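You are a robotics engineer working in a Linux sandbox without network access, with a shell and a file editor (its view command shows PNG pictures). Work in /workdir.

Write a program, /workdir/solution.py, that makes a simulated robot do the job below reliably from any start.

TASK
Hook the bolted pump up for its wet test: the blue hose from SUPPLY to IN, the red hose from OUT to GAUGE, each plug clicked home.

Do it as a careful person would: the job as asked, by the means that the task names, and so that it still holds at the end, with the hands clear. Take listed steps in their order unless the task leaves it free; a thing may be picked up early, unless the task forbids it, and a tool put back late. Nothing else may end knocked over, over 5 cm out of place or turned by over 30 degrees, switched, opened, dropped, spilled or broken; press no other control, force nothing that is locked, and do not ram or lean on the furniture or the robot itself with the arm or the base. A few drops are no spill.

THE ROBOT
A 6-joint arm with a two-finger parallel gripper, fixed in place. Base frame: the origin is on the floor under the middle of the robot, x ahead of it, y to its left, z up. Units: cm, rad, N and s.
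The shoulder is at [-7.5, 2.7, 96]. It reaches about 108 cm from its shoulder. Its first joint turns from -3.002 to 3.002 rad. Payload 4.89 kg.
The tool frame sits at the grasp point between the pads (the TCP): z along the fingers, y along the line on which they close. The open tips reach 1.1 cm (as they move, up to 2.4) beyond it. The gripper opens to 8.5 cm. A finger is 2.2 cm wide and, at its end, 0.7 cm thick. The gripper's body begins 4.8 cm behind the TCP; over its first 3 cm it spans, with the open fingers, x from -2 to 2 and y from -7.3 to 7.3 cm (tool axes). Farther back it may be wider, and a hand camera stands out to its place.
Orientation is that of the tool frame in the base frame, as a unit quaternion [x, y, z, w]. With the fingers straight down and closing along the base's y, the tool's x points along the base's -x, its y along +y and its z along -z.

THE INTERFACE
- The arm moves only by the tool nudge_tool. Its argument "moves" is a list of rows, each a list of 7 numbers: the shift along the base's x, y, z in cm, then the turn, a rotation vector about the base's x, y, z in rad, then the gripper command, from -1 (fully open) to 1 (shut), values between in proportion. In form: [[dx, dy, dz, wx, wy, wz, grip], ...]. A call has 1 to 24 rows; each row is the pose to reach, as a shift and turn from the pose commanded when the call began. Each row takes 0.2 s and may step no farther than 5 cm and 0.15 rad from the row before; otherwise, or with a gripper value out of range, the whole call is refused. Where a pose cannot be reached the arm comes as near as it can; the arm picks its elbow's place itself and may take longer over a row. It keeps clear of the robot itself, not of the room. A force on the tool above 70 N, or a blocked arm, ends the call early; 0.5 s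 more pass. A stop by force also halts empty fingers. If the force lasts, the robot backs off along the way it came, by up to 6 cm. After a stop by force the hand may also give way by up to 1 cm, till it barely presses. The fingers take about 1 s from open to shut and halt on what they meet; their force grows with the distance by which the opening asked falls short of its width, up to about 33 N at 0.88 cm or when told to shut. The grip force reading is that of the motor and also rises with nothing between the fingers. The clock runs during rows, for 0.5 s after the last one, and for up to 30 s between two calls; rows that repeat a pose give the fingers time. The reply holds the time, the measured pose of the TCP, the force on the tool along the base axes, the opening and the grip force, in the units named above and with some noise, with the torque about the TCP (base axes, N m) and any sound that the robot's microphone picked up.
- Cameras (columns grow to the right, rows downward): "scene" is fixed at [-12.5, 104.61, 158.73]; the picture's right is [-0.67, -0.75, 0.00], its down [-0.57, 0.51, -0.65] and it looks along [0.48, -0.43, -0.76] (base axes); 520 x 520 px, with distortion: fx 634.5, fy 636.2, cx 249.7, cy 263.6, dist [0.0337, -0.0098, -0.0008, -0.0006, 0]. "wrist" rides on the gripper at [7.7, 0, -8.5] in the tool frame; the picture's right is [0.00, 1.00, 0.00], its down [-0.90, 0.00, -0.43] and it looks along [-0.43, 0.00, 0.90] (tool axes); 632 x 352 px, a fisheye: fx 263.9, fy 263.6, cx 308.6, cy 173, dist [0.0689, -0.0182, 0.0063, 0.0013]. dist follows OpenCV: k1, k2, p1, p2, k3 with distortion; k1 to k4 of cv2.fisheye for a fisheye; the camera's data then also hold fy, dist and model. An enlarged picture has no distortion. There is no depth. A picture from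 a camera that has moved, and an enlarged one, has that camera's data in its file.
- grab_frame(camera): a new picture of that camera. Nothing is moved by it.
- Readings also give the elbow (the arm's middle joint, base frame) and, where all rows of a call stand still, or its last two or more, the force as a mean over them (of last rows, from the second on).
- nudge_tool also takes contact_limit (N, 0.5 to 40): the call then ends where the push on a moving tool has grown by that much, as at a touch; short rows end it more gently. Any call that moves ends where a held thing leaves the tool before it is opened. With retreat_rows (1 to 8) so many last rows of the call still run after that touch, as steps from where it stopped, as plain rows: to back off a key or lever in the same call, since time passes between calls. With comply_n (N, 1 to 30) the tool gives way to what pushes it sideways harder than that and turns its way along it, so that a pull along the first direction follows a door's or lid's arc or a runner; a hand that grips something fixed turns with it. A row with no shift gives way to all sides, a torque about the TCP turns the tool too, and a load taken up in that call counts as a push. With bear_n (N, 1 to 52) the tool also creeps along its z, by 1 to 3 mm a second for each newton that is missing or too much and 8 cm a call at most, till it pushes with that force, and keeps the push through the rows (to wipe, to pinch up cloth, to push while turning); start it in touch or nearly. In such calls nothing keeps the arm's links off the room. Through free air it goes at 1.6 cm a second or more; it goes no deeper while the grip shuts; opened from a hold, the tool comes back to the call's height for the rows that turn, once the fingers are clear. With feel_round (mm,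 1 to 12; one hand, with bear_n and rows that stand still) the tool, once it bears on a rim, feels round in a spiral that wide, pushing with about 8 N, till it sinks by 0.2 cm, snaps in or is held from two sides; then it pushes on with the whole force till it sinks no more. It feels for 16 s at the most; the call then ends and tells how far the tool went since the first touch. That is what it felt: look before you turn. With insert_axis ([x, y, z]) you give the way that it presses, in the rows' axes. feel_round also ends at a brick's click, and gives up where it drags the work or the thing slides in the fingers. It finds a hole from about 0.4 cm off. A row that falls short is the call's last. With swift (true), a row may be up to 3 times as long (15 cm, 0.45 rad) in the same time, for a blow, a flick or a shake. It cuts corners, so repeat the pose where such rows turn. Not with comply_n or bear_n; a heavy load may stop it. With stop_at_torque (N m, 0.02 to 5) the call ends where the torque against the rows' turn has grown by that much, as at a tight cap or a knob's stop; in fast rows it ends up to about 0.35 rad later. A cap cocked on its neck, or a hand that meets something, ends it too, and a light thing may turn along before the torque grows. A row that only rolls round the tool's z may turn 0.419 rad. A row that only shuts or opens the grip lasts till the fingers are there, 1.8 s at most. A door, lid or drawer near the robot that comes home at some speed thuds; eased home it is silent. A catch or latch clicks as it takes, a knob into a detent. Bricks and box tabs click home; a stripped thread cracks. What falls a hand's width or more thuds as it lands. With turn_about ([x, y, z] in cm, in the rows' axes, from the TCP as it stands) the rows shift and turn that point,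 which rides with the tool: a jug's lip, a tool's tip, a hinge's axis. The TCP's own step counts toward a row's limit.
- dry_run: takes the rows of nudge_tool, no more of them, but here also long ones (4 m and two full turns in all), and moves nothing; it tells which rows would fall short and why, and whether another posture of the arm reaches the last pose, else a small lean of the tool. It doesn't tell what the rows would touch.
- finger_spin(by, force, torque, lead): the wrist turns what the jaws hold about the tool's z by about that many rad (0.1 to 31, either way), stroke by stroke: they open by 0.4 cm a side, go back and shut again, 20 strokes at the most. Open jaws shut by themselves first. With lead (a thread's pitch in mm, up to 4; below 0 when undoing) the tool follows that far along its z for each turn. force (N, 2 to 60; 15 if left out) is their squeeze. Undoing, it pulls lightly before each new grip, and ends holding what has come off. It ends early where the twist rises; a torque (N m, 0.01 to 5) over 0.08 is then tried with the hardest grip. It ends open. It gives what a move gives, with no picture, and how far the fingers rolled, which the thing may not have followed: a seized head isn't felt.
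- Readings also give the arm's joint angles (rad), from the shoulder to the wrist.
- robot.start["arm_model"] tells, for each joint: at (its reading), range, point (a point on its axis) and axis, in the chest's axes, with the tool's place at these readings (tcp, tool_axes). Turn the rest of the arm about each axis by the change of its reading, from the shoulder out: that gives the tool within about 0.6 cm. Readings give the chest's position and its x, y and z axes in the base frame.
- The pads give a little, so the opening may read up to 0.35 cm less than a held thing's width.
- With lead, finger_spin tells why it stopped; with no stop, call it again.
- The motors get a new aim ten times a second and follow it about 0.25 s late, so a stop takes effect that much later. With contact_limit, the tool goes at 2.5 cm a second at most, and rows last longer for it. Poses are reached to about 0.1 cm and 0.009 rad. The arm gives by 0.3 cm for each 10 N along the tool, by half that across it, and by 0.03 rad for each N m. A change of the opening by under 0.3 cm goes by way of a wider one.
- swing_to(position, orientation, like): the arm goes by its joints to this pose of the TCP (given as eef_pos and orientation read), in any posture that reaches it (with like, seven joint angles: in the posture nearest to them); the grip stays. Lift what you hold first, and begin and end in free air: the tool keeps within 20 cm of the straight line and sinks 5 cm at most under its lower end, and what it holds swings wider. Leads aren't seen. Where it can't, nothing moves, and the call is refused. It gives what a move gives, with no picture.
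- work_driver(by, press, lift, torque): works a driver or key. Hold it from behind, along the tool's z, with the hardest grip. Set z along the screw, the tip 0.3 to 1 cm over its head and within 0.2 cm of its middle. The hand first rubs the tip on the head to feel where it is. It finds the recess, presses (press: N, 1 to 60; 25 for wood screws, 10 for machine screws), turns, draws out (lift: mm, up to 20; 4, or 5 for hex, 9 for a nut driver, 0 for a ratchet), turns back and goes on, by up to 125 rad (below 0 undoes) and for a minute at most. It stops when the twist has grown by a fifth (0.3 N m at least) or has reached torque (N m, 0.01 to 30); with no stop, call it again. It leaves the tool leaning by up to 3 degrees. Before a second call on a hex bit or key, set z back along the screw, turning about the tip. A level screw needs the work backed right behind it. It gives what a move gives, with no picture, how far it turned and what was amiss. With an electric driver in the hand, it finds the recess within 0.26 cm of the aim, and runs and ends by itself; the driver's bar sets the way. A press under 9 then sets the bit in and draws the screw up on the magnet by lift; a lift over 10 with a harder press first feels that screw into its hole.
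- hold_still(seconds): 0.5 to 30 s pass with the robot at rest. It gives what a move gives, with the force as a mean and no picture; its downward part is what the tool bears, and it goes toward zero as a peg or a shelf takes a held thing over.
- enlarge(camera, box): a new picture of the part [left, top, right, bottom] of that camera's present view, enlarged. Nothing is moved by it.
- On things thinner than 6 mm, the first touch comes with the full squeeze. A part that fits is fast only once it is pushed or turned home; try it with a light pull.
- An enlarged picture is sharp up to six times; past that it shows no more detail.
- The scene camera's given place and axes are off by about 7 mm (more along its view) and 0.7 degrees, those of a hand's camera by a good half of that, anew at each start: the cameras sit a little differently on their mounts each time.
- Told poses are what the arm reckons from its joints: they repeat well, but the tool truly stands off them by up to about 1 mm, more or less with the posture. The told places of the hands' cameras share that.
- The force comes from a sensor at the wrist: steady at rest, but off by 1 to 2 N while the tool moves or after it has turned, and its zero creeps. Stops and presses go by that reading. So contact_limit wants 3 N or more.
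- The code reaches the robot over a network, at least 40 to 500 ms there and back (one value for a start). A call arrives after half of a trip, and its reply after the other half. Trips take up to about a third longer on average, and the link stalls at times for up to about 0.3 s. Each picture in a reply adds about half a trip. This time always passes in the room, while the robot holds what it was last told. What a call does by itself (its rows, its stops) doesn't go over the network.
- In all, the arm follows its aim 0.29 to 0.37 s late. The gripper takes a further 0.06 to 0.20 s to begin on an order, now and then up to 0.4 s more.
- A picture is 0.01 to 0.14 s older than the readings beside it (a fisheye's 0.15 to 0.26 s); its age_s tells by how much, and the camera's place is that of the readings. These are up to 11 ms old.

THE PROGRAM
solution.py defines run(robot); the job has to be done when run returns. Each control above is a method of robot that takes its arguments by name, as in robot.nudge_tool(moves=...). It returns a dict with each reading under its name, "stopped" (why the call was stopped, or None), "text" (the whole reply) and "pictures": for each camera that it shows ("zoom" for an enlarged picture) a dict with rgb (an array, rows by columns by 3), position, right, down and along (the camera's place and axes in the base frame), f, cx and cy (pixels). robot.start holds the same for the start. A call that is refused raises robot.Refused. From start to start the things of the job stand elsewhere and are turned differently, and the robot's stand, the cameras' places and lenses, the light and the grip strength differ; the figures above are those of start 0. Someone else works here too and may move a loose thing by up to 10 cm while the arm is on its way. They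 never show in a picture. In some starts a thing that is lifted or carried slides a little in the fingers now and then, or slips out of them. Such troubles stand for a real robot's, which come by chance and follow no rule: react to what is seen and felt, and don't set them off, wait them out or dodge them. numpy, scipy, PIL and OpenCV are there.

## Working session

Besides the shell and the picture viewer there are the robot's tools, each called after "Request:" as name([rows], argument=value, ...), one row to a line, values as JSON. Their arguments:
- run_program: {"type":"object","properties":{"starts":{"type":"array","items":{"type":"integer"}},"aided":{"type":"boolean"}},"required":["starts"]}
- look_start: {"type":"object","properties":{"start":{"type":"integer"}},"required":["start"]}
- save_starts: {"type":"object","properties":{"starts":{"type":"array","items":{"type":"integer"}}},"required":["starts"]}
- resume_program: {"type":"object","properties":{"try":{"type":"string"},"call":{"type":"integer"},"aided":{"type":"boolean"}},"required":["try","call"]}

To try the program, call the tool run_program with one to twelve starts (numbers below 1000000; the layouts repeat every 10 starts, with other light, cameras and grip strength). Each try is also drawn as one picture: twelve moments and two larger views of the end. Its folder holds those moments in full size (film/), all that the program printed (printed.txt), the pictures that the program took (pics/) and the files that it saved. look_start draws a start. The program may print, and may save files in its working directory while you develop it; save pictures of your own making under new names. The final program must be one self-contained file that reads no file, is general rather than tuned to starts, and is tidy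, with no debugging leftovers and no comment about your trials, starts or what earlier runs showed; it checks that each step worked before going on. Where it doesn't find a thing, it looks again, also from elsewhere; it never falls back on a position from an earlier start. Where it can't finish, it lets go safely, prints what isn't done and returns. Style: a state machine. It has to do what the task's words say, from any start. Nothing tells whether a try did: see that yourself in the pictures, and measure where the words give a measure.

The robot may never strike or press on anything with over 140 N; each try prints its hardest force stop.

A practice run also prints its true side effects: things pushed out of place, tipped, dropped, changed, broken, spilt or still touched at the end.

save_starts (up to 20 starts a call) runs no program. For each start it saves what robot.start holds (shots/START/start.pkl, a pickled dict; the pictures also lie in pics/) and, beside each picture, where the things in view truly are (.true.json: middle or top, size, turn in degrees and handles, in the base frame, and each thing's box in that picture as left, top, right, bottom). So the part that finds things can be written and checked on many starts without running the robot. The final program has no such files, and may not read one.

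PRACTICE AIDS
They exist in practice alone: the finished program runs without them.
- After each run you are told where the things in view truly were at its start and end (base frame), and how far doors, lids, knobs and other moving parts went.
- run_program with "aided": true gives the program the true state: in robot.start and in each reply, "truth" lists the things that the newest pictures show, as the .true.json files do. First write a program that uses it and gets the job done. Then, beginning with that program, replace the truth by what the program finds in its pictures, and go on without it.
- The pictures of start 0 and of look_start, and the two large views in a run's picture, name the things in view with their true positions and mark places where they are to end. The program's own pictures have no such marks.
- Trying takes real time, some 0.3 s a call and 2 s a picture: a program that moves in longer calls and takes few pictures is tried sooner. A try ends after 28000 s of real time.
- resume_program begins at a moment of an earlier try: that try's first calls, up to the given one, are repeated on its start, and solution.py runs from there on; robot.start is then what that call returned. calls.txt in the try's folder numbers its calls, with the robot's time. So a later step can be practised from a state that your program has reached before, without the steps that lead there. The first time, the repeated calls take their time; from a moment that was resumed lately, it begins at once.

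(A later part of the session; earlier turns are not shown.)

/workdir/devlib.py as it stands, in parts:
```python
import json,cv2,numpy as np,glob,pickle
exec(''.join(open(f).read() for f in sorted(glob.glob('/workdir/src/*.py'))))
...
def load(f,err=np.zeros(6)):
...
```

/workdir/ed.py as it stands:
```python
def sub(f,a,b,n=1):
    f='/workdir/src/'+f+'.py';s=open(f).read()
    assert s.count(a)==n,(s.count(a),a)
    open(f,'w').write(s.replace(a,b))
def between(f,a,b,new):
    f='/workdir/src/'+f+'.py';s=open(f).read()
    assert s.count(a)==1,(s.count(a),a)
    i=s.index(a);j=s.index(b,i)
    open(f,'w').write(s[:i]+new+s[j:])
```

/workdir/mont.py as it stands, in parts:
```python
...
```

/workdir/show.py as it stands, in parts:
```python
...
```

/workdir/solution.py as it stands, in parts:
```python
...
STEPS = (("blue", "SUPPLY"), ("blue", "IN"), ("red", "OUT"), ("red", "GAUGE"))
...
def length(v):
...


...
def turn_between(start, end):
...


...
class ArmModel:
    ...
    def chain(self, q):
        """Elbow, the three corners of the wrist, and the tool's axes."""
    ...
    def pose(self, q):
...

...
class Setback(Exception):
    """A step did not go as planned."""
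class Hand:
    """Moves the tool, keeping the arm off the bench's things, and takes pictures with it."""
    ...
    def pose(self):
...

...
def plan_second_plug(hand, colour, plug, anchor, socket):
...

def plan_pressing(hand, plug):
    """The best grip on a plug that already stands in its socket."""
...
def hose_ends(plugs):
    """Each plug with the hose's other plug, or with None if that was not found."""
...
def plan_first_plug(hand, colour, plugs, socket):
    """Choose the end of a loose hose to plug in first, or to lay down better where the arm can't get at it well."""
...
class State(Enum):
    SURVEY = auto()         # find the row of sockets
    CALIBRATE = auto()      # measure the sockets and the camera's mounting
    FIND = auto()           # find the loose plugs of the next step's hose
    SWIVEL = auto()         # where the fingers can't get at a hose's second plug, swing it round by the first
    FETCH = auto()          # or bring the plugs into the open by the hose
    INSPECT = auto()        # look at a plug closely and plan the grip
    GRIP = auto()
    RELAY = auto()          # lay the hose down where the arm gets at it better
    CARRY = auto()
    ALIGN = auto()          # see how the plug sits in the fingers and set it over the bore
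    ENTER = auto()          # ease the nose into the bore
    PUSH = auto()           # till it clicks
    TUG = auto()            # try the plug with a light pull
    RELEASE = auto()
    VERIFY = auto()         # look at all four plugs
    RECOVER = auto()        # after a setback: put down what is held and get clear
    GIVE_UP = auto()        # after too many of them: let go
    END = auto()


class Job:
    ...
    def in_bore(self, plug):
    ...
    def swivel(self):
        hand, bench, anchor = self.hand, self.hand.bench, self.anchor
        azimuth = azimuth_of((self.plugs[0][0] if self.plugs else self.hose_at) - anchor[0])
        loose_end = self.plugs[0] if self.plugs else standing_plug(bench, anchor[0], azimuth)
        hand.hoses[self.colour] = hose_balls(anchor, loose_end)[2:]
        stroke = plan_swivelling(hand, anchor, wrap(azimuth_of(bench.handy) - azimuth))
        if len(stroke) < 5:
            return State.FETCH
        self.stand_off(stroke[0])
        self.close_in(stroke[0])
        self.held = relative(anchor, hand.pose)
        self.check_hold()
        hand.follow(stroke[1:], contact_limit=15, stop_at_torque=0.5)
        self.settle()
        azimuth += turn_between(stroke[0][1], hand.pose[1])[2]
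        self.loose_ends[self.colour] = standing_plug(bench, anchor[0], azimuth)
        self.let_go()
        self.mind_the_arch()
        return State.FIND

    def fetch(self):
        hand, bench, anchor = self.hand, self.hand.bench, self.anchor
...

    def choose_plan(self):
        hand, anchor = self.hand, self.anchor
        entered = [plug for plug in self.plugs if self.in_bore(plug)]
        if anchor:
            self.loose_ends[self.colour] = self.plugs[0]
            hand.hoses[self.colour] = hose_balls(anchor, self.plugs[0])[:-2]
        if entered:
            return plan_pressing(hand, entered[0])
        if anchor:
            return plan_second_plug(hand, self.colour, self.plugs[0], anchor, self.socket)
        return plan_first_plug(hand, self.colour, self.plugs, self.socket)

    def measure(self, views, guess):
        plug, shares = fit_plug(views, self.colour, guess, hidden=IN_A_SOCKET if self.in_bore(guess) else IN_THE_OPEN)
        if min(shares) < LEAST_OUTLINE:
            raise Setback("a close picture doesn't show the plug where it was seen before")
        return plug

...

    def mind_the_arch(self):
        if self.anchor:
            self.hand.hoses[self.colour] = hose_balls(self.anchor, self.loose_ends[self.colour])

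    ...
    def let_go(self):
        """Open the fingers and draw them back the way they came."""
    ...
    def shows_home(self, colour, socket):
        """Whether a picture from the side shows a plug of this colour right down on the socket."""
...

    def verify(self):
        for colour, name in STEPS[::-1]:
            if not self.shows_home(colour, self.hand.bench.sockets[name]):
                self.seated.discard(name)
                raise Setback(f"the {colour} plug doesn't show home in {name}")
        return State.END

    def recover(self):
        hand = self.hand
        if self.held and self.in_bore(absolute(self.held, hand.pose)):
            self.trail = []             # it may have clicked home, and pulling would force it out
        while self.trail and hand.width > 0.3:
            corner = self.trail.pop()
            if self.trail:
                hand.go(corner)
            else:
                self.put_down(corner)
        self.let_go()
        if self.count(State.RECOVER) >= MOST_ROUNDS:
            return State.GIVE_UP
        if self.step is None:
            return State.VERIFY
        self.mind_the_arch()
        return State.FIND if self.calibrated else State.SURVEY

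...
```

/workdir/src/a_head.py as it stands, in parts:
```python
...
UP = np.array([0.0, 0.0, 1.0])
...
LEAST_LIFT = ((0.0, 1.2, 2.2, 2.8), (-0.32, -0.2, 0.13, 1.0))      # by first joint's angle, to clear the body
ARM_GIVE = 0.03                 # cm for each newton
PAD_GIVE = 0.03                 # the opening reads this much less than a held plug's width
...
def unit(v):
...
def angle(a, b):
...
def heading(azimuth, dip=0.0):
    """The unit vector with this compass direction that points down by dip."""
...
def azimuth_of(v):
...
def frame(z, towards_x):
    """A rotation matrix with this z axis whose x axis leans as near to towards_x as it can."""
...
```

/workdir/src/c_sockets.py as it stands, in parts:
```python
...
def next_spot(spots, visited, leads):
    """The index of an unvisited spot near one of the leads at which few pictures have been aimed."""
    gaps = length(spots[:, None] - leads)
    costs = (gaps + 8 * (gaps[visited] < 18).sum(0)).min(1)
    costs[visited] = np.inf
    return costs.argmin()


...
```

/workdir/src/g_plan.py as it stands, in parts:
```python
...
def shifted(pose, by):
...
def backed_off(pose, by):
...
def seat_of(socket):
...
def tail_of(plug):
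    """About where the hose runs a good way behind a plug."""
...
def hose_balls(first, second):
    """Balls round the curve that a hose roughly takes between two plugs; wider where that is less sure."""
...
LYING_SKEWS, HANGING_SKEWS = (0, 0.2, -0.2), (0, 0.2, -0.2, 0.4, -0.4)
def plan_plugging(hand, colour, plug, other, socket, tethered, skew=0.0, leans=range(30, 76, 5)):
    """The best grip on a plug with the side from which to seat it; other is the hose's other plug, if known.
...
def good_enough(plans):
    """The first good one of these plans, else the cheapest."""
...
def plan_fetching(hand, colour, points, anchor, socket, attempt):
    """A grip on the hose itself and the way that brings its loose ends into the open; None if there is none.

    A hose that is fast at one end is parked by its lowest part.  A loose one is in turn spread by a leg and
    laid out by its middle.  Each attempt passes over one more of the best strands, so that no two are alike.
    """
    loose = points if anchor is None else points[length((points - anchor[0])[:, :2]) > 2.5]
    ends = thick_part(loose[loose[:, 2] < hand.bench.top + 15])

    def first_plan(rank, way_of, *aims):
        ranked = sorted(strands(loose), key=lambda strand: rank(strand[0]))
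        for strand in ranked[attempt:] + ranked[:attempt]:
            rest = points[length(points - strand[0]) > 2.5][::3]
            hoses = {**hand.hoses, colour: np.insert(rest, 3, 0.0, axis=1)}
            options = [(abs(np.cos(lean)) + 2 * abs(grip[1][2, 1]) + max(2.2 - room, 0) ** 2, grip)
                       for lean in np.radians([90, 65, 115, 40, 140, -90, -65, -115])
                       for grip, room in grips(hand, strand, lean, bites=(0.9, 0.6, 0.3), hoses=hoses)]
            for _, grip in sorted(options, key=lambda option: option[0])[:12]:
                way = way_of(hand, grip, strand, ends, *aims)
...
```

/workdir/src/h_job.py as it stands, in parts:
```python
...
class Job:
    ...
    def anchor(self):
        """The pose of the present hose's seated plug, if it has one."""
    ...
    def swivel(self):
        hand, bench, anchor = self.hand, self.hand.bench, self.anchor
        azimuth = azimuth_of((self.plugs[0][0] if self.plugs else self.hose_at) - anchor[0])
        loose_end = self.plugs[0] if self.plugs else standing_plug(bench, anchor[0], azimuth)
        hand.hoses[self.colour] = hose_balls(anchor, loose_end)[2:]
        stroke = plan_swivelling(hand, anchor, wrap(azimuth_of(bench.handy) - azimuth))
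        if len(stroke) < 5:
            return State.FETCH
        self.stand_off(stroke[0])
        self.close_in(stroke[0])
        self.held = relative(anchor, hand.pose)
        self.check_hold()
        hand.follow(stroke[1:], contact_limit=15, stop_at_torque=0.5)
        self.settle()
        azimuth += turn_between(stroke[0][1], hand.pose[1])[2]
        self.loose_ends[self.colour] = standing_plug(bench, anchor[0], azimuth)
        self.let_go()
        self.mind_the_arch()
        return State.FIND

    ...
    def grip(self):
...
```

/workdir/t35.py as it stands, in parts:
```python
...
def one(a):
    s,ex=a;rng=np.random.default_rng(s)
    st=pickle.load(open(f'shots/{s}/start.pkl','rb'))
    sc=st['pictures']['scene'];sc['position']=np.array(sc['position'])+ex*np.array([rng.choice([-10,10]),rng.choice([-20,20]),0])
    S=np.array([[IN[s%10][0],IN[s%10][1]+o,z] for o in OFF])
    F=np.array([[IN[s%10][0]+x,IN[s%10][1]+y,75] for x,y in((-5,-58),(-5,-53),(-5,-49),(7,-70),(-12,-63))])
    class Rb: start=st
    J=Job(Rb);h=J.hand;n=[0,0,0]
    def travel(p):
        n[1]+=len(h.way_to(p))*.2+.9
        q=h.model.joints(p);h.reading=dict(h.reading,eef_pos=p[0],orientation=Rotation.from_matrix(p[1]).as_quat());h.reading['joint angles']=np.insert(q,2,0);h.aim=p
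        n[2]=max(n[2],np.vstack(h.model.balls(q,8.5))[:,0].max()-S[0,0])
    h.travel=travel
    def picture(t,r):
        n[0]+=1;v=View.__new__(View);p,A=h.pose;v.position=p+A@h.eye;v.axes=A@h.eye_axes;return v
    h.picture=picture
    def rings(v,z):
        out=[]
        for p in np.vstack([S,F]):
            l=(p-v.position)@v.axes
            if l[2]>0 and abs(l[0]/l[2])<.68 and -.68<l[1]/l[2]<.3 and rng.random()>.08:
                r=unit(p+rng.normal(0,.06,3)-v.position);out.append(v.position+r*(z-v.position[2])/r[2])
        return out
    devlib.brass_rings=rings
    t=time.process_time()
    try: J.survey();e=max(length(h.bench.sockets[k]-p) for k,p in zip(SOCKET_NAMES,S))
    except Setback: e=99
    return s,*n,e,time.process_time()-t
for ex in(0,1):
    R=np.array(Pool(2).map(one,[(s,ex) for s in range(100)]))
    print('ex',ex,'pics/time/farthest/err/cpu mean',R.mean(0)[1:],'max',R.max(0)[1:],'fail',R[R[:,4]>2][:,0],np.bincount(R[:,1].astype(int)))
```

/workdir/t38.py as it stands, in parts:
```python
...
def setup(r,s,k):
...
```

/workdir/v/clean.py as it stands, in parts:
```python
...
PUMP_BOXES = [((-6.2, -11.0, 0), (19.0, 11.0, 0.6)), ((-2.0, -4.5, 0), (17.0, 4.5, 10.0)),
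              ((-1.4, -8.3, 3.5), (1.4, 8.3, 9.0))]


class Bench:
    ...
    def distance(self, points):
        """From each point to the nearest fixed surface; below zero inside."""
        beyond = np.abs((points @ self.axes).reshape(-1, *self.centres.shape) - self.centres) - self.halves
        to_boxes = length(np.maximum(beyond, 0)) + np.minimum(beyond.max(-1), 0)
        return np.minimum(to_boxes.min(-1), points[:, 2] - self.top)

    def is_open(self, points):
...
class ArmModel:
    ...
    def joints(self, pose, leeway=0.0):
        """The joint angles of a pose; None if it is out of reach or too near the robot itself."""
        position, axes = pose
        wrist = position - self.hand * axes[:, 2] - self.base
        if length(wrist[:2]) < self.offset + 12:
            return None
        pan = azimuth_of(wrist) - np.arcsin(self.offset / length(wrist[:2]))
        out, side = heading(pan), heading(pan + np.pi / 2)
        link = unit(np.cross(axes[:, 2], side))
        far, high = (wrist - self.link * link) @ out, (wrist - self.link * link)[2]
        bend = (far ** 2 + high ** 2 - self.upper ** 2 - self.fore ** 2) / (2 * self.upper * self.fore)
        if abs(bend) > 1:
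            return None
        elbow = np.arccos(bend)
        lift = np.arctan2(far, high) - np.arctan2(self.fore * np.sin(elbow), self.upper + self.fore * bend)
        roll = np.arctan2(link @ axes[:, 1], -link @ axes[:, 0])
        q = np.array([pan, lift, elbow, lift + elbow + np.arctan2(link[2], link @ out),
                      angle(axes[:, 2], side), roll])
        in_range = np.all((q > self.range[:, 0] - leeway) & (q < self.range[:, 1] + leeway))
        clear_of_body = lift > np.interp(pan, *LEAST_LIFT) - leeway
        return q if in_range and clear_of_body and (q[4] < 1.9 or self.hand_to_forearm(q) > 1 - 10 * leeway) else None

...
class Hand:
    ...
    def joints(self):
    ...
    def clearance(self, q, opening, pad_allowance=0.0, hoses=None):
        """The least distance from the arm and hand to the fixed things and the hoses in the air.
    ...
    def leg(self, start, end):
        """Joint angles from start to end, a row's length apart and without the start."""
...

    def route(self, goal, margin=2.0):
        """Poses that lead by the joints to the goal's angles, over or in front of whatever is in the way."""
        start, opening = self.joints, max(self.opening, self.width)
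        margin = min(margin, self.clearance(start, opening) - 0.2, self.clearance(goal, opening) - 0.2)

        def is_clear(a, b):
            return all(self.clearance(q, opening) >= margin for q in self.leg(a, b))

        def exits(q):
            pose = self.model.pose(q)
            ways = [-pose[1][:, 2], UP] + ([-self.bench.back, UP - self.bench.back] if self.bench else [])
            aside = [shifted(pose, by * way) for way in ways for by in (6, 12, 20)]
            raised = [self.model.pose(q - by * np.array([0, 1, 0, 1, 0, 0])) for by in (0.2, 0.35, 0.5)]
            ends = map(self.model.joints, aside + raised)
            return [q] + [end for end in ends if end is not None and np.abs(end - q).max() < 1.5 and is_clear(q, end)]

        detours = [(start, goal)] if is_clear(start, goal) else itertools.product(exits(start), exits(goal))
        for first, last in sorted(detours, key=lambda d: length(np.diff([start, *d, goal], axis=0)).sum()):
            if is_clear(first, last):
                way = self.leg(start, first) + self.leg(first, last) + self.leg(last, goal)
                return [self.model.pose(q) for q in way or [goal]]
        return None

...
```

View /workdir/v/m.png

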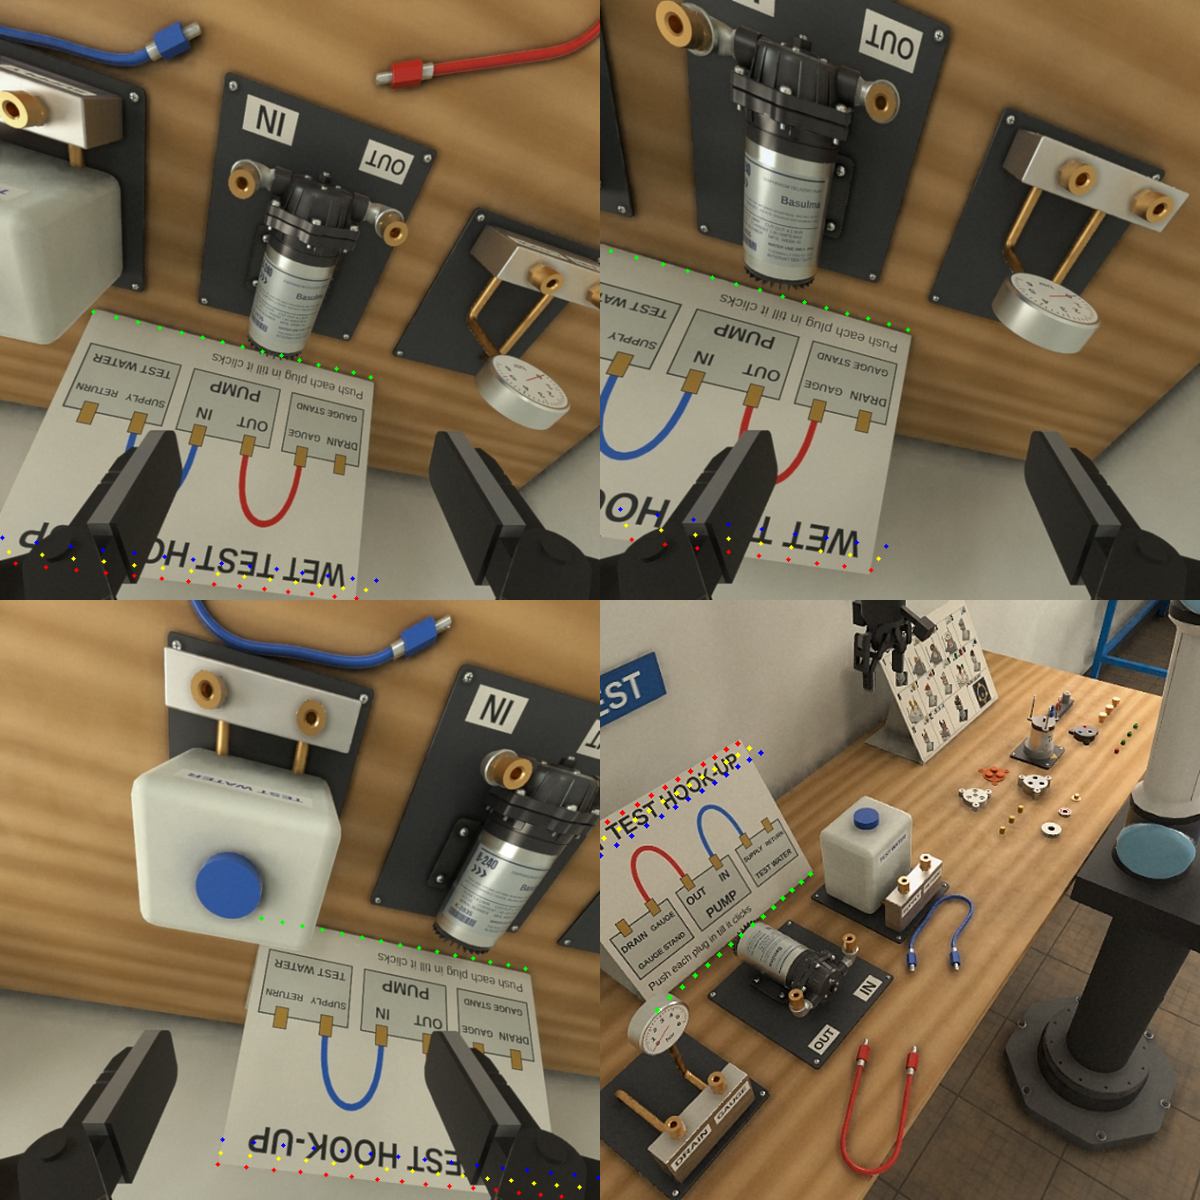

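```bash
cd /workdir && cat > probe2.py <<'E'
import re
def run(robot):
    h=Hand(robot)
    for elbow in (2.74,2.6,2.45):
      for q4 in (4.5,3.3):
        out=[]
        for pan in (0,0.35,0.7,1.05,1.4):
            lifts=np.linspace(0.3,1.4,23)
            Q=[np.array([pan,l,elbow,q4,1.57,0]) for l in lifts]
            P=[h.model.pose(q) for q in Q]
            rows=[np.concatenate([p-h.aim[0],turn_between(h.aim[1],a),[-1]]).tolist() for p,a in P]
            r=robot.dry_run(moves=rows);m=re.search(r'row (\d+): ([^;]*)',r['text'])
            if m:
                c=h.model.chain(Q[int(m[1])-1])[1]-h.model.base
                out.append('%.2f: l%.2f r%.1f z%.0f %s'%(pan,lifts[int(m[1])-1],length(c[:2]),c[2],m[2][-5:]))
            else: out.append('%.2f: -'%pan)
        print(elbow,q4,*out,sep=' | ')
E
cat src/*.py probe2.py > solution.py
```

```text
(no output)
```

Request:
run_program(starts=[11], aided=true)

```text
start 11: the program ran to its end; ended at 4 s after 30 calls; force stops 0; side effects: none; picture: runs/066_start11/film.png
truly, at the start (base frame, cm): blue test hose middle [34.0, 33.1, 74.5]; blue hose plug middle [27.3, 40.8, 74.8], turned 48.0 degrees; blue hose plug middle [33.8, 45.5, 74.8], turned 50.0 degrees; red test hose middle [22.1, 74.0, 74.5]; red hose plug middle [22.8, 62.5, 74.8], turned 34.0 degrees; red hose plug middle [30.1, 65.7, 74.8], turned 34.0 degrees; piston middle [37.0, 2.4, 74.8], turned -90.0 degrees; piston middle [37.0, -2.3, 74.8], turned -90.0 degrees
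truly, at the end (base frame, cm): blue test hose middle [34.0, 33.1, 74.5]; blue hose plug middle [27.3, 40.8, 74.8], turned 48.0 degrees; blue hose plug middle [33.8, 45.5, 74.8], turned 50.0 degrees; red test hose middle [22.1, 74.0, 74.5]; red hose plug middle [22.8, 62.5, 74.8], turned 34.0 degrees; red hose plug middle [30.1, 65.7, 74.8], turned 34.0 degrees; piston middle [37.0, 2.4, 74.8], turned -90.0 degrees; piston middle [37.0, -2.3, 74.8], turned -90.0 degrees
2.74 | 4.5 | 0.00: l0.85 r15.0 z-7  body | 0.35: l0.90 r14.6 z-8  body | 0.70: l0.30 r16.6 z2  body | 1.05: l0.30 r16.6 z2  body | 1.40: l0.30 r16.6 z2  body
2.74 | 3.3 | 0.00: l0.85 r15.0 z-7  body | 0.35: l0.90 r14.6 z-8  body | 0.70: l0.85 r15.0 z-7  body | 1.05: l0.30 r16.6 z2  body | 1.40: l0.30 r16.6 z2  body
2.6 | 4.5 | 0.00: l1.15 r16.4 z-15  body | 0.35: l1.10 r17.1 z-14  body | 0.70: l0.30 r21.9 z3  body | 1.05: l0.30 r21.9 z3  body | 1.40: l0.30 r21.9 z3  body
2.6 | 3.3 | 0.00: l1.15 r16.4 z-15  body | 0.35: l1.10 r17.1 z-14  body | 0.70: l0.95 r19.0 z-11  body | 1.05: l0.95 r19.0 z-11  body | 1.40: l0.30 r21.9 z3  body
2.45 | 4.5 | 0.00: l1.40 r16.4 z-23  body | 0.35: l1.35 r17.5 z-22  body | 0.70: l0.30 r27.5 z4  body | 1.05: l0.30 r27.5 z4  body | 1.40: l0.30 r27.5 z4  body
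2.45 | 3.3 | 0.00: l1.40 r16.4 z-23  body | 0.35: l1.35 r17.5 z-22  body | 0.70: l1.15 r21.5 z-18  body | 1.05: l1.15 r21.5 z-18  body | 1.40: l0.30 r27.5 z4  body
```

```bash
cd /workdir && cp -r src src_backup_a && python - <<'E'
from ed import *
# chart and stand
sub('e_world','''              ((-1.4, -8.3, 3.5), (1.4, 8.3, 9.0))]
''','''              ((-1.4, -8.3, 3.5), (1.4, 8.3, 9.0))]
CHART_FOOT, CHART_LEAN, WALL = 22.5, 0.52, 43.0     # how far behind the sockets they stand
''')
sub('e_world','''        return np.minimum(to_boxes.min(-1), points[:, 2] - self.top)
''','''        behind, above = (points - self.middle) @ self.back, points[:, 2] - self.top
        to_chart = (CHART_FOOT - behind) * np.cos(CHART_LEAN) + above * np.sin(CHART_LEAN)
        return np.min([to_boxes.min(-1), above, to_chart, WALL - behind], axis=0)
''')
sub('e_world','''        clear_of_body = lift > np.interp(pan, *LEAST_LIFT) - leeway
''','''        clear_of_body = (lift > np.interp(abs(pan), *LEAST_LIFT) - leeway
                         and far > np.interp(high, *LEAST_STRETCH) - 20 * leeway)
''')
sub('a_head','''ARM_GIVE =''','''LEAST_STRETCH = ((-20.0, 0.0), (22.2, 15.0))                        # by the wrist's height, to clear the stand
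ARM_GIVE =''')
# router
between('f_hand','    def route(self, goal','    def travel(','''    def exits(self, q):
        """Joint angles that take the hand back, up or toward the front from where it is at q."""
        pose = self.model.pose(q)
        ways = [-pose[1][:, 2], UP] + ([-self.bench.back, UP - self.bench.back] if self.bench else [])
        aside = [shifted(pose, by * way) for way in ways for by in (6, 12, 20)]
        raised = [self.model.pose(q - by * np.array([0, 1, 0, 1, 0, 0])) for by in (0.2, 0.35, 0.5)]
        ends = map(self.model.joints, aside + raised)
        return [end for end in ends if end is not None and np.abs(end - q).max() < 1.5]

    def grow_together(self, trees, is_clear):
        """Extend two lists of ways, from the start and from the goal, till they meet.  The joined way, or None."""
        def nearest(tree, q):
            return min(tree, key=lambda way: length(way[-1] - q))

        roots = [tree[0][0] for tree in trees]
        aims = np.random.default_rng(0).uniform(np.min(roots, axis=0) - 0.6, np.max(roots, axis=0) + 0.6, (500, 6))
        for side, aim in zip(itertools.cycle((0, 1)), aims):
            way = nearest(trees[side], aim)
            q = self.model.joints(self.model.pose(way[-1] + 0.5 * unit(aim - way[-1])))
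            if q is not None and length(q - way[-1]) < 0.6 and is_clear(way[-1], q):
                trees[side].append(way + [q])
                out, home = (nearest(tree, q) for tree in trees)
                if is_clear(out[-1], home[-1]):
                    return out + home[::-1]
        return None

    def route(self, goal, margin=2.0, search=False):
        """Poses that lead by the joints to the goal's angles, over or in front of whatever is in the way."""
        start, opening = self.joints, max(self.opening, self.width)
        margin = min(margin, self.clearance(start, opening) - 0.2, self.clearance(goal, opening) - 0.2)

        def is_clear(a, b):
            return all(self.clearance(q, opening) >= margin for q in self.leg(a, b))

        corners = [start, goal]
        if not is_clear(start, goal):
            trees = [[[q, end] for end in [q] + self.exits(q) if is_clear(q, end)] for q in corners]
            detours = sorted((out + home[::-1] for out, home in itertools.product(*trees)),
                             key=lambda detour: length(np.diff(detour, axis=0)).sum())
            corners = next((detour for detour in detours if is_clear(*detour[1:3])), None)
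            if corners is None and search:
                corners = self.grow_together(trees, is_clear)
            if corners is None:
                return None
        way = [q for a, b in zip(corners, corners[1:]) for q in self.leg(a, b)]
        return [self.model.pose(q) for q in way or [goal]]

    def way_to(self, pose):
        goal = self.model.joints(pose)
        return None if goal is None else self.route(goal, 2.0, search=True) or self.route(goal, 0.7, search=True)

''')
# swivel by the arch
sub('h_job','''        azimuth = azimuth_of((self.plugs[0][0] if self.plugs else self.hose_at) - anchor[0])
''','''        azimuth = azimuth_of((tail_of(self.plugs[0]) if self.plugs else self.hose_at) - anchor[0])
''')
# fetch keeps off the seated leg
sub('g_plan','''    loose = points if anchor is None else points[length((points - anchor[0])[:, :2]) > 2.5]
''','''    loose = points
    if anchor:                      # a pull on the leg that rises from the seated plug would draw that plug out
        offsets = points - anchor[0]
        loose = points[length(offsets[:, :2]) > 2.5 + 0.5 * np.maximum(offsets[:, 2], 0)]
''')
# survey
sub('c_sockets','''    """The index of an unvisited spot near one of the leads at which few pictures have been aimed."""
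    gaps = length(spots[:, None] - leads)
    costs = (gaps + 8 * (gaps[visited] < 18).sum(0)).min(1)''','''    """The index of an unvisited spot near a lead that has had few looks and isn't far from most other leads."""
    gaps = length(spots[:, None] - leads)
    astray = np.maximum(length(leads - np.median(leads, axis=0)) - 35, 0)
    costs = (gaps + astray + 8 * (gaps[visited] < 18).sum(0)).min(1)''')
E
python t38.py | head -2; sed -i 's/^    return s,\*n,e,time.process_time()-t/    return s,*n,e,time.process_time()-t,min(ys)/; s/^    def travel(p):/    ys=[]\n    def travel(p):\n        ys.append(p[0][1])/' t35.py; sed -i "s/'fail',R/'low y',np.sort(R[:,6])[:8],'fail',R/" t35.py; python t35.py
```

```text
[1.19 0.76 1.07 1.19 2.13 2.53] [28.89 58.68 94.33] [ 0.3  -0.67 -0.68] [0.58 0.27 2.66 3.8  1.62 0.04] 4.569328038422635 2.4445925875572856 True
[ 4.67  4.77  4.5   2.59  0.87 -0.17 -0.47 -1.16 -1.28 -1.31 -0.72 -2.07 -3.63 -4.29 -3.76 -2.73 -1.75  0.22  2.38  2.44]
ex 0 pics/time/farthest/err/cpu mean [ 7.23 21.    3.25  0.32  0.42 26.22] max [19.   82.3  11.75  1.1   3.27 42.8 ] low y [-21.22 -13.72  -8.42  -7.97  -5.48  -5.46  -4.93  -1.76] fail [] [ 0  0  0  0  9 18 28 19  8  2  3  3  3  0  0  2  3  0  1  1]
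ex 1 pics/time/farthest/err/cpu mean [ 7.49 21.59  3.98  0.31  0.46 23.75] max [21.   91.7  23.47  0.89  4.93 44.46] low y [-44.41 -37.92 -35.4  -32.13 -21.54 -18.42 -18.37 -16.98] fail [] [ 0  0  0  0  6  8 33 24  9  7  1  1  4  1  0  1  2  2  0  0  0  1]
```

```bash
cd /workdir && cat > t39.py <<'E'
from t38 import *
import devlib,sys
from multiprocessing import Pool
h,S,L=setup(65,1001,12);anchor=seat_of(S['SUPPLY'])
def one(a):
    phi,r,tilt,d=a;f=np.radians(phi)
    ax=heading(f+np.radians(d),np.pi/2-np.radians(tilt))
    pl=(np.append(anchor[0][:2]+r*heading(f)[:2],74+2.75*np.cos(np.radians(tilt))),frame(ax,heading(f)))
    h.hoses={'blue':hose_balls(anchor,pl)[:-2]}
    o=f'{phi} r{r} tilt{tilt} d{d}:'
    for leans in(range(30,76,5),range(20,30,5)):
        p=good_enough(plan_plugging(h,'blue',pl,anchor,S['IN'],True,sk,leans) for sk in HANGING_SKEWS)
        o+=' | none' if p is None else ' | cost %.1f lean %.0f from %.0f dip %.0f az %.0f way %s'%(p.cost,np.degrees(angle(p.plug[1][:,2],p.grip[1][:,2])),np.degrees(azimuth_of(p.grip[1][:,2])),np.degrees(np.arcsin(-p.grip[1][2,2])),np.degrees(p.azimuth),h.way_to(backed_off(p.grip,5)) is not None)
    return o
A=[(62,7.9,20,205),(46,5.9,25,196)]+[(p,r,t,d) for r,t,d in((7.5,21,203),(6.5,27,205),(6.5,29,230)) for p in range(80,200,15)]
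print('\n'.join(Pool(2).map(one,A)))
E
time python t39.py
```

```text
62 r7.9 tilt20 d205: | cost 3.5 lean 45 from -150 dip 32 az 0 way True | none
46 r5.9 tilt25 d196: | none | none
80 r7.5 tilt21 d203: | cost 1.9 lean 45 from -25 dip 33 az -10 way True | none
95 r7.5 tilt21 d203: | cost 1.3 lean 45 from -9 dip 33 az -10 way True | none
110 r7.5 tilt21 d203: | cost 0.9 lean 45 from 14 dip 38 az -10 way True | none
125 r7.5 tilt21 d203: | cost 0.4 lean 45 from 29 dip 38 az -10 way True | none
140 r7.5 tilt21 d203: | cost 0.8 lean 45 from 53 dip 41 az -10 way True | none
155 r7.5 tilt21 d203: | cost 2.1 lean 45 from -94 dip 45 az -30 way True | none
170 r7.5 tilt21 d203: | cost 2.8 lean 55 from -88 dip 38 az -30 way True | none
185 r7.5 tilt21 d203: | cost 3.0 lean 40 from -22 dip 33 az -30 way True | none
80 r6.5 tilt27 d205: | cost 2.7 lean 50 from -149 dip 33 az 35 way True | none
95 r6.5 tilt27 d205: | cost 2.1 lean 55 from -148 dip 35 az 55 way True | none
110 r6.5 tilt27 d205: | cost 1.5 lean 40 from 2 dip 35 az -30 way True | none
125 r6.5 tilt27 d205: | cost 0.9 lean 45 from 28 dip 35 az 0 way True | none
140 r6.5 tilt27 d205: | cost 1.5 lean 40 from 43 dip 39 az -30 way True | none
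155 r6.5 tilt27 d205: | cost 2.7 lean 50 from -87 dip 40 az -40 way True | none
170 r6.5 tilt27 d205: | none | none
185 r6.5 tilt27 d205: | none | none
80 r6.5 tilt29 d230: | cost 2.1 lean 55 from -145 dip 40 az 50 way True | none
95 r6.5 tilt29 d230: | cost 3.4 lean 60 from -145 dip 42 az 60 way True | none
110 r6.5 tilt29 d230: | none | none
125 r6.5 tilt29 d230: | cost 3.4 lean 35 from 38 dip 38 az -40 way True | none
140 r6.5 tilt29 d230: | cost 1.8 lean 50 from -83 dip 44 az -40 way True | none
155 r6.5 tilt29 d230: | cost 2.2 lean 60 from -79 dip 39 az -5 way True | none
170 r6.5 tilt29 d230: | cost 2.4 lean 45 from -17 dip 34 az -30 way True | none
185 r6.5 tilt29 d230: | cost 1.5 lean 50 from -12 dip 34 az -40 way True | none
real	1m18.868s
user	2m29.063s
sys	0m0.271s
```

```bash
cd /workdir && python - <<'E'
from ed import *
sub('h_job','''    VERIFY = auto()         # look at all four plugs
''','''    VERIFY = auto()         # look at a seated plug that may have been pulled at, and in the end at all four
''')
sub('h_job','''        self.let_go()
        self.mind_the_arch()
        return State.FIND

    def mind_the_arch''','''        self.let_go()
        self.mind_the_arch()
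        return State.VERIFY

    def mind_the_arch''')
between('h_job','    def verify(self):','    def recover(self):','''    def verify(self):
        for colour, name in STEPS[::-1]:
            in_question = name in self.seated and (self.step is None or colour == self.colour)
            if in_question and not self.shows_home(colour, self.hand.bench.sockets[name]):
                self.seated.discard(name)
                raise Setback(f"the {colour} plug doesn't show home in {name}")
        return State.FIND if self.step else State.END

''')
sub('h_job','''        if self.step is None:
            return State.VERIFY
        self.mind_the_arch()
        return State.FIND if self.calibrated else State.SURVEY''','''        self.mind_the_arch()
        return State.VERIFY if self.calibrated else State.SURVEY''')
sub('h_job','''    def mind_the_arch(self):
        if self.anchor:''','''    def mind_the_arch(self):
        if self.step and self.anchor:''')
between('h_job','    def choose_plan(self):','    def measure(','''    def choose_plan(self):
        hand, colour, anchor = self.hand, self.colour, self.anchor
        plug, other = max(hose_ends(self.plugs), key=lambda end: self.in_bore(end[0]))
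        hand.hoses.pop(colour, None)
        if anchor:
            self.loose_ends[colour] = plug
        if anchor or other and self.in_bore(plug):
            hand.hoses[colour] = hose_balls(anchor or other, plug)[:-2]
        if self.in_bore(plug):
            return plan_pressing(hand, plug)
        if anchor:
            return plan_second_plug(hand, colour, plug, anchor, self.socket)
        return plan_first_plug(hand, colour, self.plugs, self.socket)

''')
E
cat src/*.py dev.py > solution.py && python -c "import solution" && awk 'length>120' src/*.py
```

```text
(no output)
```

Request:
run_program(starts=[31,41,61,71,91,1001,1011,1021,1031,1041], aided=true)

```text
start 31: the program ran to its end; ended at 380 s after 157 calls; force stops 0; side effects: none; picture: runs/067_start31/film.png
truly, at the start (base frame, cm): blue test hose middle [34.0, 33.1, 74.5]; blue hose plug middle [27.3, 40.8, 74.8], turned 48.0 degrees; blue hose plug middle [33.8, 45.5, 74.8], turned 50.0 degrees; red test hose middle [22.1, 74.0, 74.5]; red hose plug middle [22.8, 62.5, 74.8], turned 34.0 degrees; red hose plug middle [30.1, 65.7, 74.8], turned 34.0 degrees; valve plate middle [48.7, -5.0, 74.7], turned -90.0 degrees; piston middle [37.0, 2.4, 74.8], turned -90.0 degrees
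truly, at the end (base frame, cm): blue test hose middle [43.0, 44.4, 95.7]; blue hose plug middle [41.0, 37.3, 85.9], turned 59.0 degrees; blue hose plug middle [41.0, 54.1, 85.9], turned -8.0 degrees; red test hose middle [41.5, 76.4, 96.3]; red hose plug middle [41.0, 84.7, 85.9], turned 172.0 degrees; red hose plug middle [41.0, 67.9, 85.9], turned -139.0 degrees

start 41: the program ran to its end; ended at 356 s after 161 calls; force stops 0; side effects: none; picture: runs/067_start41/film.png
truly, at the start (base frame, cm): blue test hose middle [34.0, 33.1, 74.5]; blue hose plug middle [27.3, 40.8, 74.8], turned 48.0 degrees; blue hose plug middle [33.8, 45.5, 74.8], turned 50.0 degrees; red test hose middle [22.1, 74.0, 74.5]; red hose plug middle [22.8, 62.5, 74.8], turned 34.0 degrees; red hose plug middle [30.1, 65.7, 74.8], turned 34.0 degrees
truly, at the end (base frame, cm): blue test hose middle [42.4, 44.4, 95.8]; blue hose plug middle [41.0, 37.3, 85.9], turned 59.0 degrees; blue hose plug middle [41.0, 54.1, 85.9], turned -39.0 degrees; red test hose middle [41.5, 76.4, 96.3]; red hose plug middle [41.0, 84.7, 85.9], turned 179.0 degrees; red hose plug middle [41.0, 67.9, 85.9], turned -139.0 degrees

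start 61: the program ran to its end; ended at 555 s after 241 calls; force stops 0; side effects: none; picture: runs/067_start61/film.png
truly, at the start (base frame, cm): blue test hose middle [34.0, 33.1, 74.5]; blue hose plug middle [27.3, 40.8, 74.8], turned 48.0 degrees; blue hose plug middle [33.8, 45.5, 74.8], turned 50.0 degrees; red test hose middle [22.1, 74.0, 74.5]; red hose plug middle [22.8, 62.5, 74.8], turned 34.0 degrees; red hose plug middle [30.1, 65.7, 74.8], turned 34.0 degrees
truly, at the end (base frame, cm): blue test hose middle [43.6, 45.1, 95.3]; blue hose plug middle [41.0, 37.3, 85.9], turned 126.0 degrees; blue hose plug middle [41.0, 54.1, 85.9], turned 8.0 degrees; red test hose middle [41.5, 76.3, 96.3]; red hose plug middle [41.0, 84.7, 85.9], turned 178.0 degrees; red hose plug middle [41.0, 67.9, 85.9], turned -137.0 degrees; wobble plate middle [28.0, -4.0, 74.6], turned -90.0 degrees
[131.9] swivel ('blue', 'IN')
[188.2] swivel ('blue', 'IN')
[188.2] fetch ('blue', 'IN')
    follow None thud F [ 0.2 -1.  -0.1] w 0.0 h 3.89
CARRY: the fingers hold no plug: they are 0.00 cm apart
CARRY: a move was stopped: stopped in row 7: the held thing left the tool; the commanded pose is now the measured one

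start 71: the program ran to its end; ended at 672 s after 264 calls; force stops 0; side effects: none; picture: runs/067_start71/film.png
truly, at the start (base frame, cm): blue test hose middle [34.0, 33.1, 74.5]; blue hose plug middle [27.3, 40.8, 74.8], turned 48.0 degrees; blue hose plug middle [33.8, 45.5, 74.8], turned 50.0 degrees; red test hose middle [22.1, 74.0, 74.5]; red hose plug middle [22.8, 62.5, 74.8], turned 34.0 degrees; red hose plug middle [30.1, 65.7, 74.8], turned 34.0 degrees
truly, at the end (base frame, cm): blue test hose middle [43.2, 45.2, 95.4]; blue hose plug middle [41.0, 37.3, 85.9], turned 127.0 degrees; blue hose plug middle [40.9, 54.2, 86.0], turned 1.0 degrees; red test hose middle [41.4, 76.3, 96.3]; red hose plug middle [41.0, 84.7, 85.9], turned 177.0 degrees; red hose plug middle [41.0, 67.9, 85.9], turned -136.0 degrees; piston middle [37.0, 2.4, 74.8], turned -90.0 degrees; wobble plate middle [28.0, -4.0, 74.6], turned -90.0 degrees
[145.2] swivel ('blue', 'IN')
[186.5] swivel ('blue', 'IN')
[186.5] fetch ('blue', 'IN')
GRIP: the fingers met something on their way in
GRIP: the fingers met something on their way in
[391.3] swivel ('blue', 'IN')
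[391.3] fetch ('blue', 'IN')

start 91: the program ran to its end; ended at 382 s after 174 calls; force stops 0; side effects: none; picture: runs/067_start91/film.png
truly, at the start (base frame, cm): blue test hose middle [34.0, 33.1, 74.5]; blue hose plug middle [27.3, 40.8, 74.8], turned 48.0 degrees; blue hose plug middle [33.8, 45.5, 74.8], turned 50.0 degrees; red test hose middle [22.1, 74.0, 74.5]; red hose plug middle [22.8, 62.5, 74.8], turned 34.0 degrees; red hose plug middle [30.1, 65.7, 74.8], turned 34.0 degrees
truly, at the end (base frame, cm): blue test hose middle [42.4, 44.4, 95.8]; blue hose plug middle [41.0, 37.3, 85.9], turned 59.0 degrees; blue hose plug middle [41.0, 54.1, 85.9], turned -38.0 degrees; red test hose middle [41.4, 76.4, 96.3]; red hose plug middle [41.0, 84.7, 85.9], turned -178.0 degrees; red hose plug middle [41.0, 67.9, 85.9], turned -139.0 degrees
CARRY: a move was stopped: stopped in row 3: the held thing left the tool; the commanded pose is now the measured one

start 1001: the program ran to its end; ended at 536 s after 227 calls; force stops 0; side effects: none; picture: runs/067_start1001/film.png
truly, at the start (base frame, cm): blue test hose middle [34.0, 33.1, 74.5]; blue hose plug middle [27.3, 40.8, 74.8], turned 48.0 degrees; blue hose plug middle [33.8, 45.5, 74.8], turned 50.0 degrees; red test hose middle [22.1, 74.0, 74.5]; red hose plug middle [22.8, 62.5, 74.8], turned 34.0 degrees; red hose plug middle [30.1, 65.7, 74.8], turned 34.0 degrees
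truly, at the end (base frame, cm): blue test hose middle [38.4, 46.0, 95.2]; blue hose plug middle [41.0, 37.4, 85.9], turned -152.0 degrees; blue hose plug middle [41.0, 54.1, 85.9], turned -158.0 degrees; red test hose middle [41.5, 76.5, 96.3]; red hose plug middle [41.0, 84.7, 85.9], turned 179.0 degrees; red hose plug middle [41.0, 67.9, 85.9], turned -139.0 degrees
    follow row 17: the force on the tool changed by a pop F [0.7 1.  1. ] w 1.59 h 1.24
GRIP: the fingers hold no plug: they are 2.13 cm apart
VERIFY: the blue plug doesn't show home in SUPPLY

start 1011: the program ran to its end; ended at 672 s after 282 calls; force stops 0; side effects: none; picture: runs/067_start1011/film.png
truly, at the start (base frame, cm): blue test hose middle [34.0, 33.1, 74.5]; blue hose plug middle [27.3, 40.8, 74.8], turned 48.0 degrees; blue hose plug middle [33.8, 45.5, 74.8], turned 50.0 degrees; red test hose middle [22.1, 74.0, 74.5]; red hose plug middle [22.8, 62.5, 74.8], turned 34.0 degrees; red hose plug middle [30.1, 65.7, 74.8], turned 34.0 degrees
truly, at the end (base frame, cm): blue test hose middle [43.9, 45.0, 95.2]; blue hose plug middle [41.0, 37.3, 85.9], turned 117.0 degrees; blue hose plug middle [41.1, 54.1, 85.9], turned 16.0 degrees; red test hose middle [41.5, 76.4, 96.3]; red hose plug middle [41.0, 84.7, 85.9], turned -178.0 degrees; red hose plug middle [41.0, 67.9, 85.9], turned -140.0 degrees; piston middle [37.0, 2.4, 74.8], turned -90.0 degrees; piston middle [37.0, -2.3, 74.8], turned -90.0 degrees; wobble plate middle [28.0, -4.0, 74.6], turned -90.0 degrees
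GRIP: the fingers hold no plug: they are 2.04 cm apart
GRIP: the fingers hold no plug: they are 2.04 cm apart
GRIP: the fingers hold no plug: they are 2.00 cm apart
GRIP: the fingers hold no plug: they are 2.08 cm apart
[316.2] swivel ('blue', 'IN')
[366.4] swivel ('blue', 'IN')
[366.4] fetch ('blue', 'IN')

start 1021: the program ran to its end; ended at 410 s after 185 calls; force stops 0; side effects: none; picture: runs/067_start1021/film.png
truly, at the start (base frame, cm): blue test hose middle [34.0, 33.1, 74.5]; blue hose plug middle [27.3, 40.8, 74.8], turned 48.0 degrees; blue hose plug middle [33.8, 45.5, 74.8], turned 50.0 degrees; red test hose middle [22.1, 74.0, 74.5]; red hose plug middle [22.8, 62.5, 74.8], turned 34.0 degrees; red hose plug middle [30.1, 65.7, 74.8], turned 34.0 degrees
truly, at the end (base frame, cm): blue test hose middle [43.4, 44.3, 95.6]; blue hose plug middle [41.0, 37.3, 85.9], turned 59.0 degrees; blue hose plug middle [41.1, 54.1, 85.9], turned 7.0 degrees; red test hose middle [41.6, 76.4, 96.3]; red hose plug middle [41.0, 84.7, 85.9], turned 177.0 degrees; red hose plug middle [41.0, 67.9, 85.9], turned -139.0 degrees
[243.8] relay ('red', 'OUT')

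start 1031: the program ran to its end; ended at 1214 s after 502 calls; force stops 1, the hardest at 100 N; side effects: none; picture: runs/067_start1031/film.png
truly, at the start (base frame, cm): blue test hose middle [34.0, 33.1, 74.5]; blue hose plug middle [27.3, 40.8, 74.8], turned 48.0 degrees; blue hose plug middle [33.8, 45.5, 74.8], turned 50.0 degrees; red test hose middle [22.1, 74.0, 74.5]; red hose plug middle [22.8, 62.5, 74.8], turned 34.0 degrees; red hose plug middle [30.1, 65.7, 74.8], turned 34.0 degrees; piston middle [37.0, 2.4, 74.8], turned -90.0 degrees; valve plate middle [48.7, -5.0, 74.7], turned -90.0 degrees; piston middle [37.0, -2.3, 74.8], turned -90.0 degrees; wobble plate middle [28.0, -4.0, 74.6], turned -90.0 degrees
truly, at the end (base frame, cm): blue test hose middle [37.2, 44.2, 94.2]; blue hose plug middle [41.0, 37.3, 85.9], turned 57.0 degrees; blue hose plug middle [41.0, 54.1, 85.9], turned -71.0 degrees; red test hose middle [41.7, 76.4, 96.3]; red hose plug middle [41.0, 84.7, 86.0], turned 178.0 degrees; red hose plug middle [41.0, 67.9, 85.9], turned -134.0 degrees
FIND: a move was stopped: stopped in row 4: the force on the tool passed its limit at 100 N (the readings are from after the stop)
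    follow None pop F [ 2.6 -0.8 -1.5] w 4.25 
    follow None thud F [2.29 1.74 2.12] w 4.25 
CARRY: a move was stopped: stopped in row 9: the held thing left the tool; the commanded pose is now the measured one
VERIFY: the blue plug doesn't show home in IN
[479.2] swivel ('blue', 'IN')
[479.2] fetch ('blue', 'IN')
FETCH: a move was stopped: stopped in row 4: the held thing left the tool; the commanded pose is now the measured one
[575.7] swivel ('blue', 'IN')
[575.7] fetch ('blue', 'IN')
[691.9] swivel ('blue', 'IN')
[691.9] fetch ('blue', 'IN')
[761.3] swivel ('blue', 'IN')
[761.3] fetch ('blue', 'IN')
[860.9] swivel ('blue', 'IN')
[860.9] fetch ('blue', 'IN')
VERIFY: the blue plug doesn't show home in SUPPLY
GRIP: the fingers hold no plug: they are 2.05 cm apart
[1064.6] swivel ('blue', 'IN')
[1064.6] fetch ('blue', 'IN')

start 1041: the program ran to its end; ended at 413 s after 179 calls; force stops 0; side effects: none; picture: runs/067_start1041/film.png
truly, at the start (base frame, cm): blue test hose middle [34.0, 33.1, 74.5]; blue hose plug middle [27.3, 40.8, 74.8], turned 48.0 degrees; blue hose plug middle [33.8, 45.5, 74.8], turned 50.0 degrees; red test hose middle [22.1, 74.0, 74.5]; red hose plug middle [22.8, 62.5, 74.8], turned 34.0 degrees; red hose plug middle [30.1, 65.7, 74.8], turned 34.0 degrees
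truly, at the end (base frame, cm): blue test hose middle [42.3, 44.4, 95.8]; blue hose plug middle [41.0, 37.3, 85.9], turned 63.0 degrees; blue hose plug middle [41.0, 54.1, 85.9], turned -40.0 degrees; red test hose middle [41.5, 76.3, 96.3]; red hose plug middle [41.0, 84.7, 85.9], turned -176.0 degrees; red hose plug middle [41.0, 67.9, 85.9], turned -139.0 degrees
the plug gave way to a light pull; trying again
```

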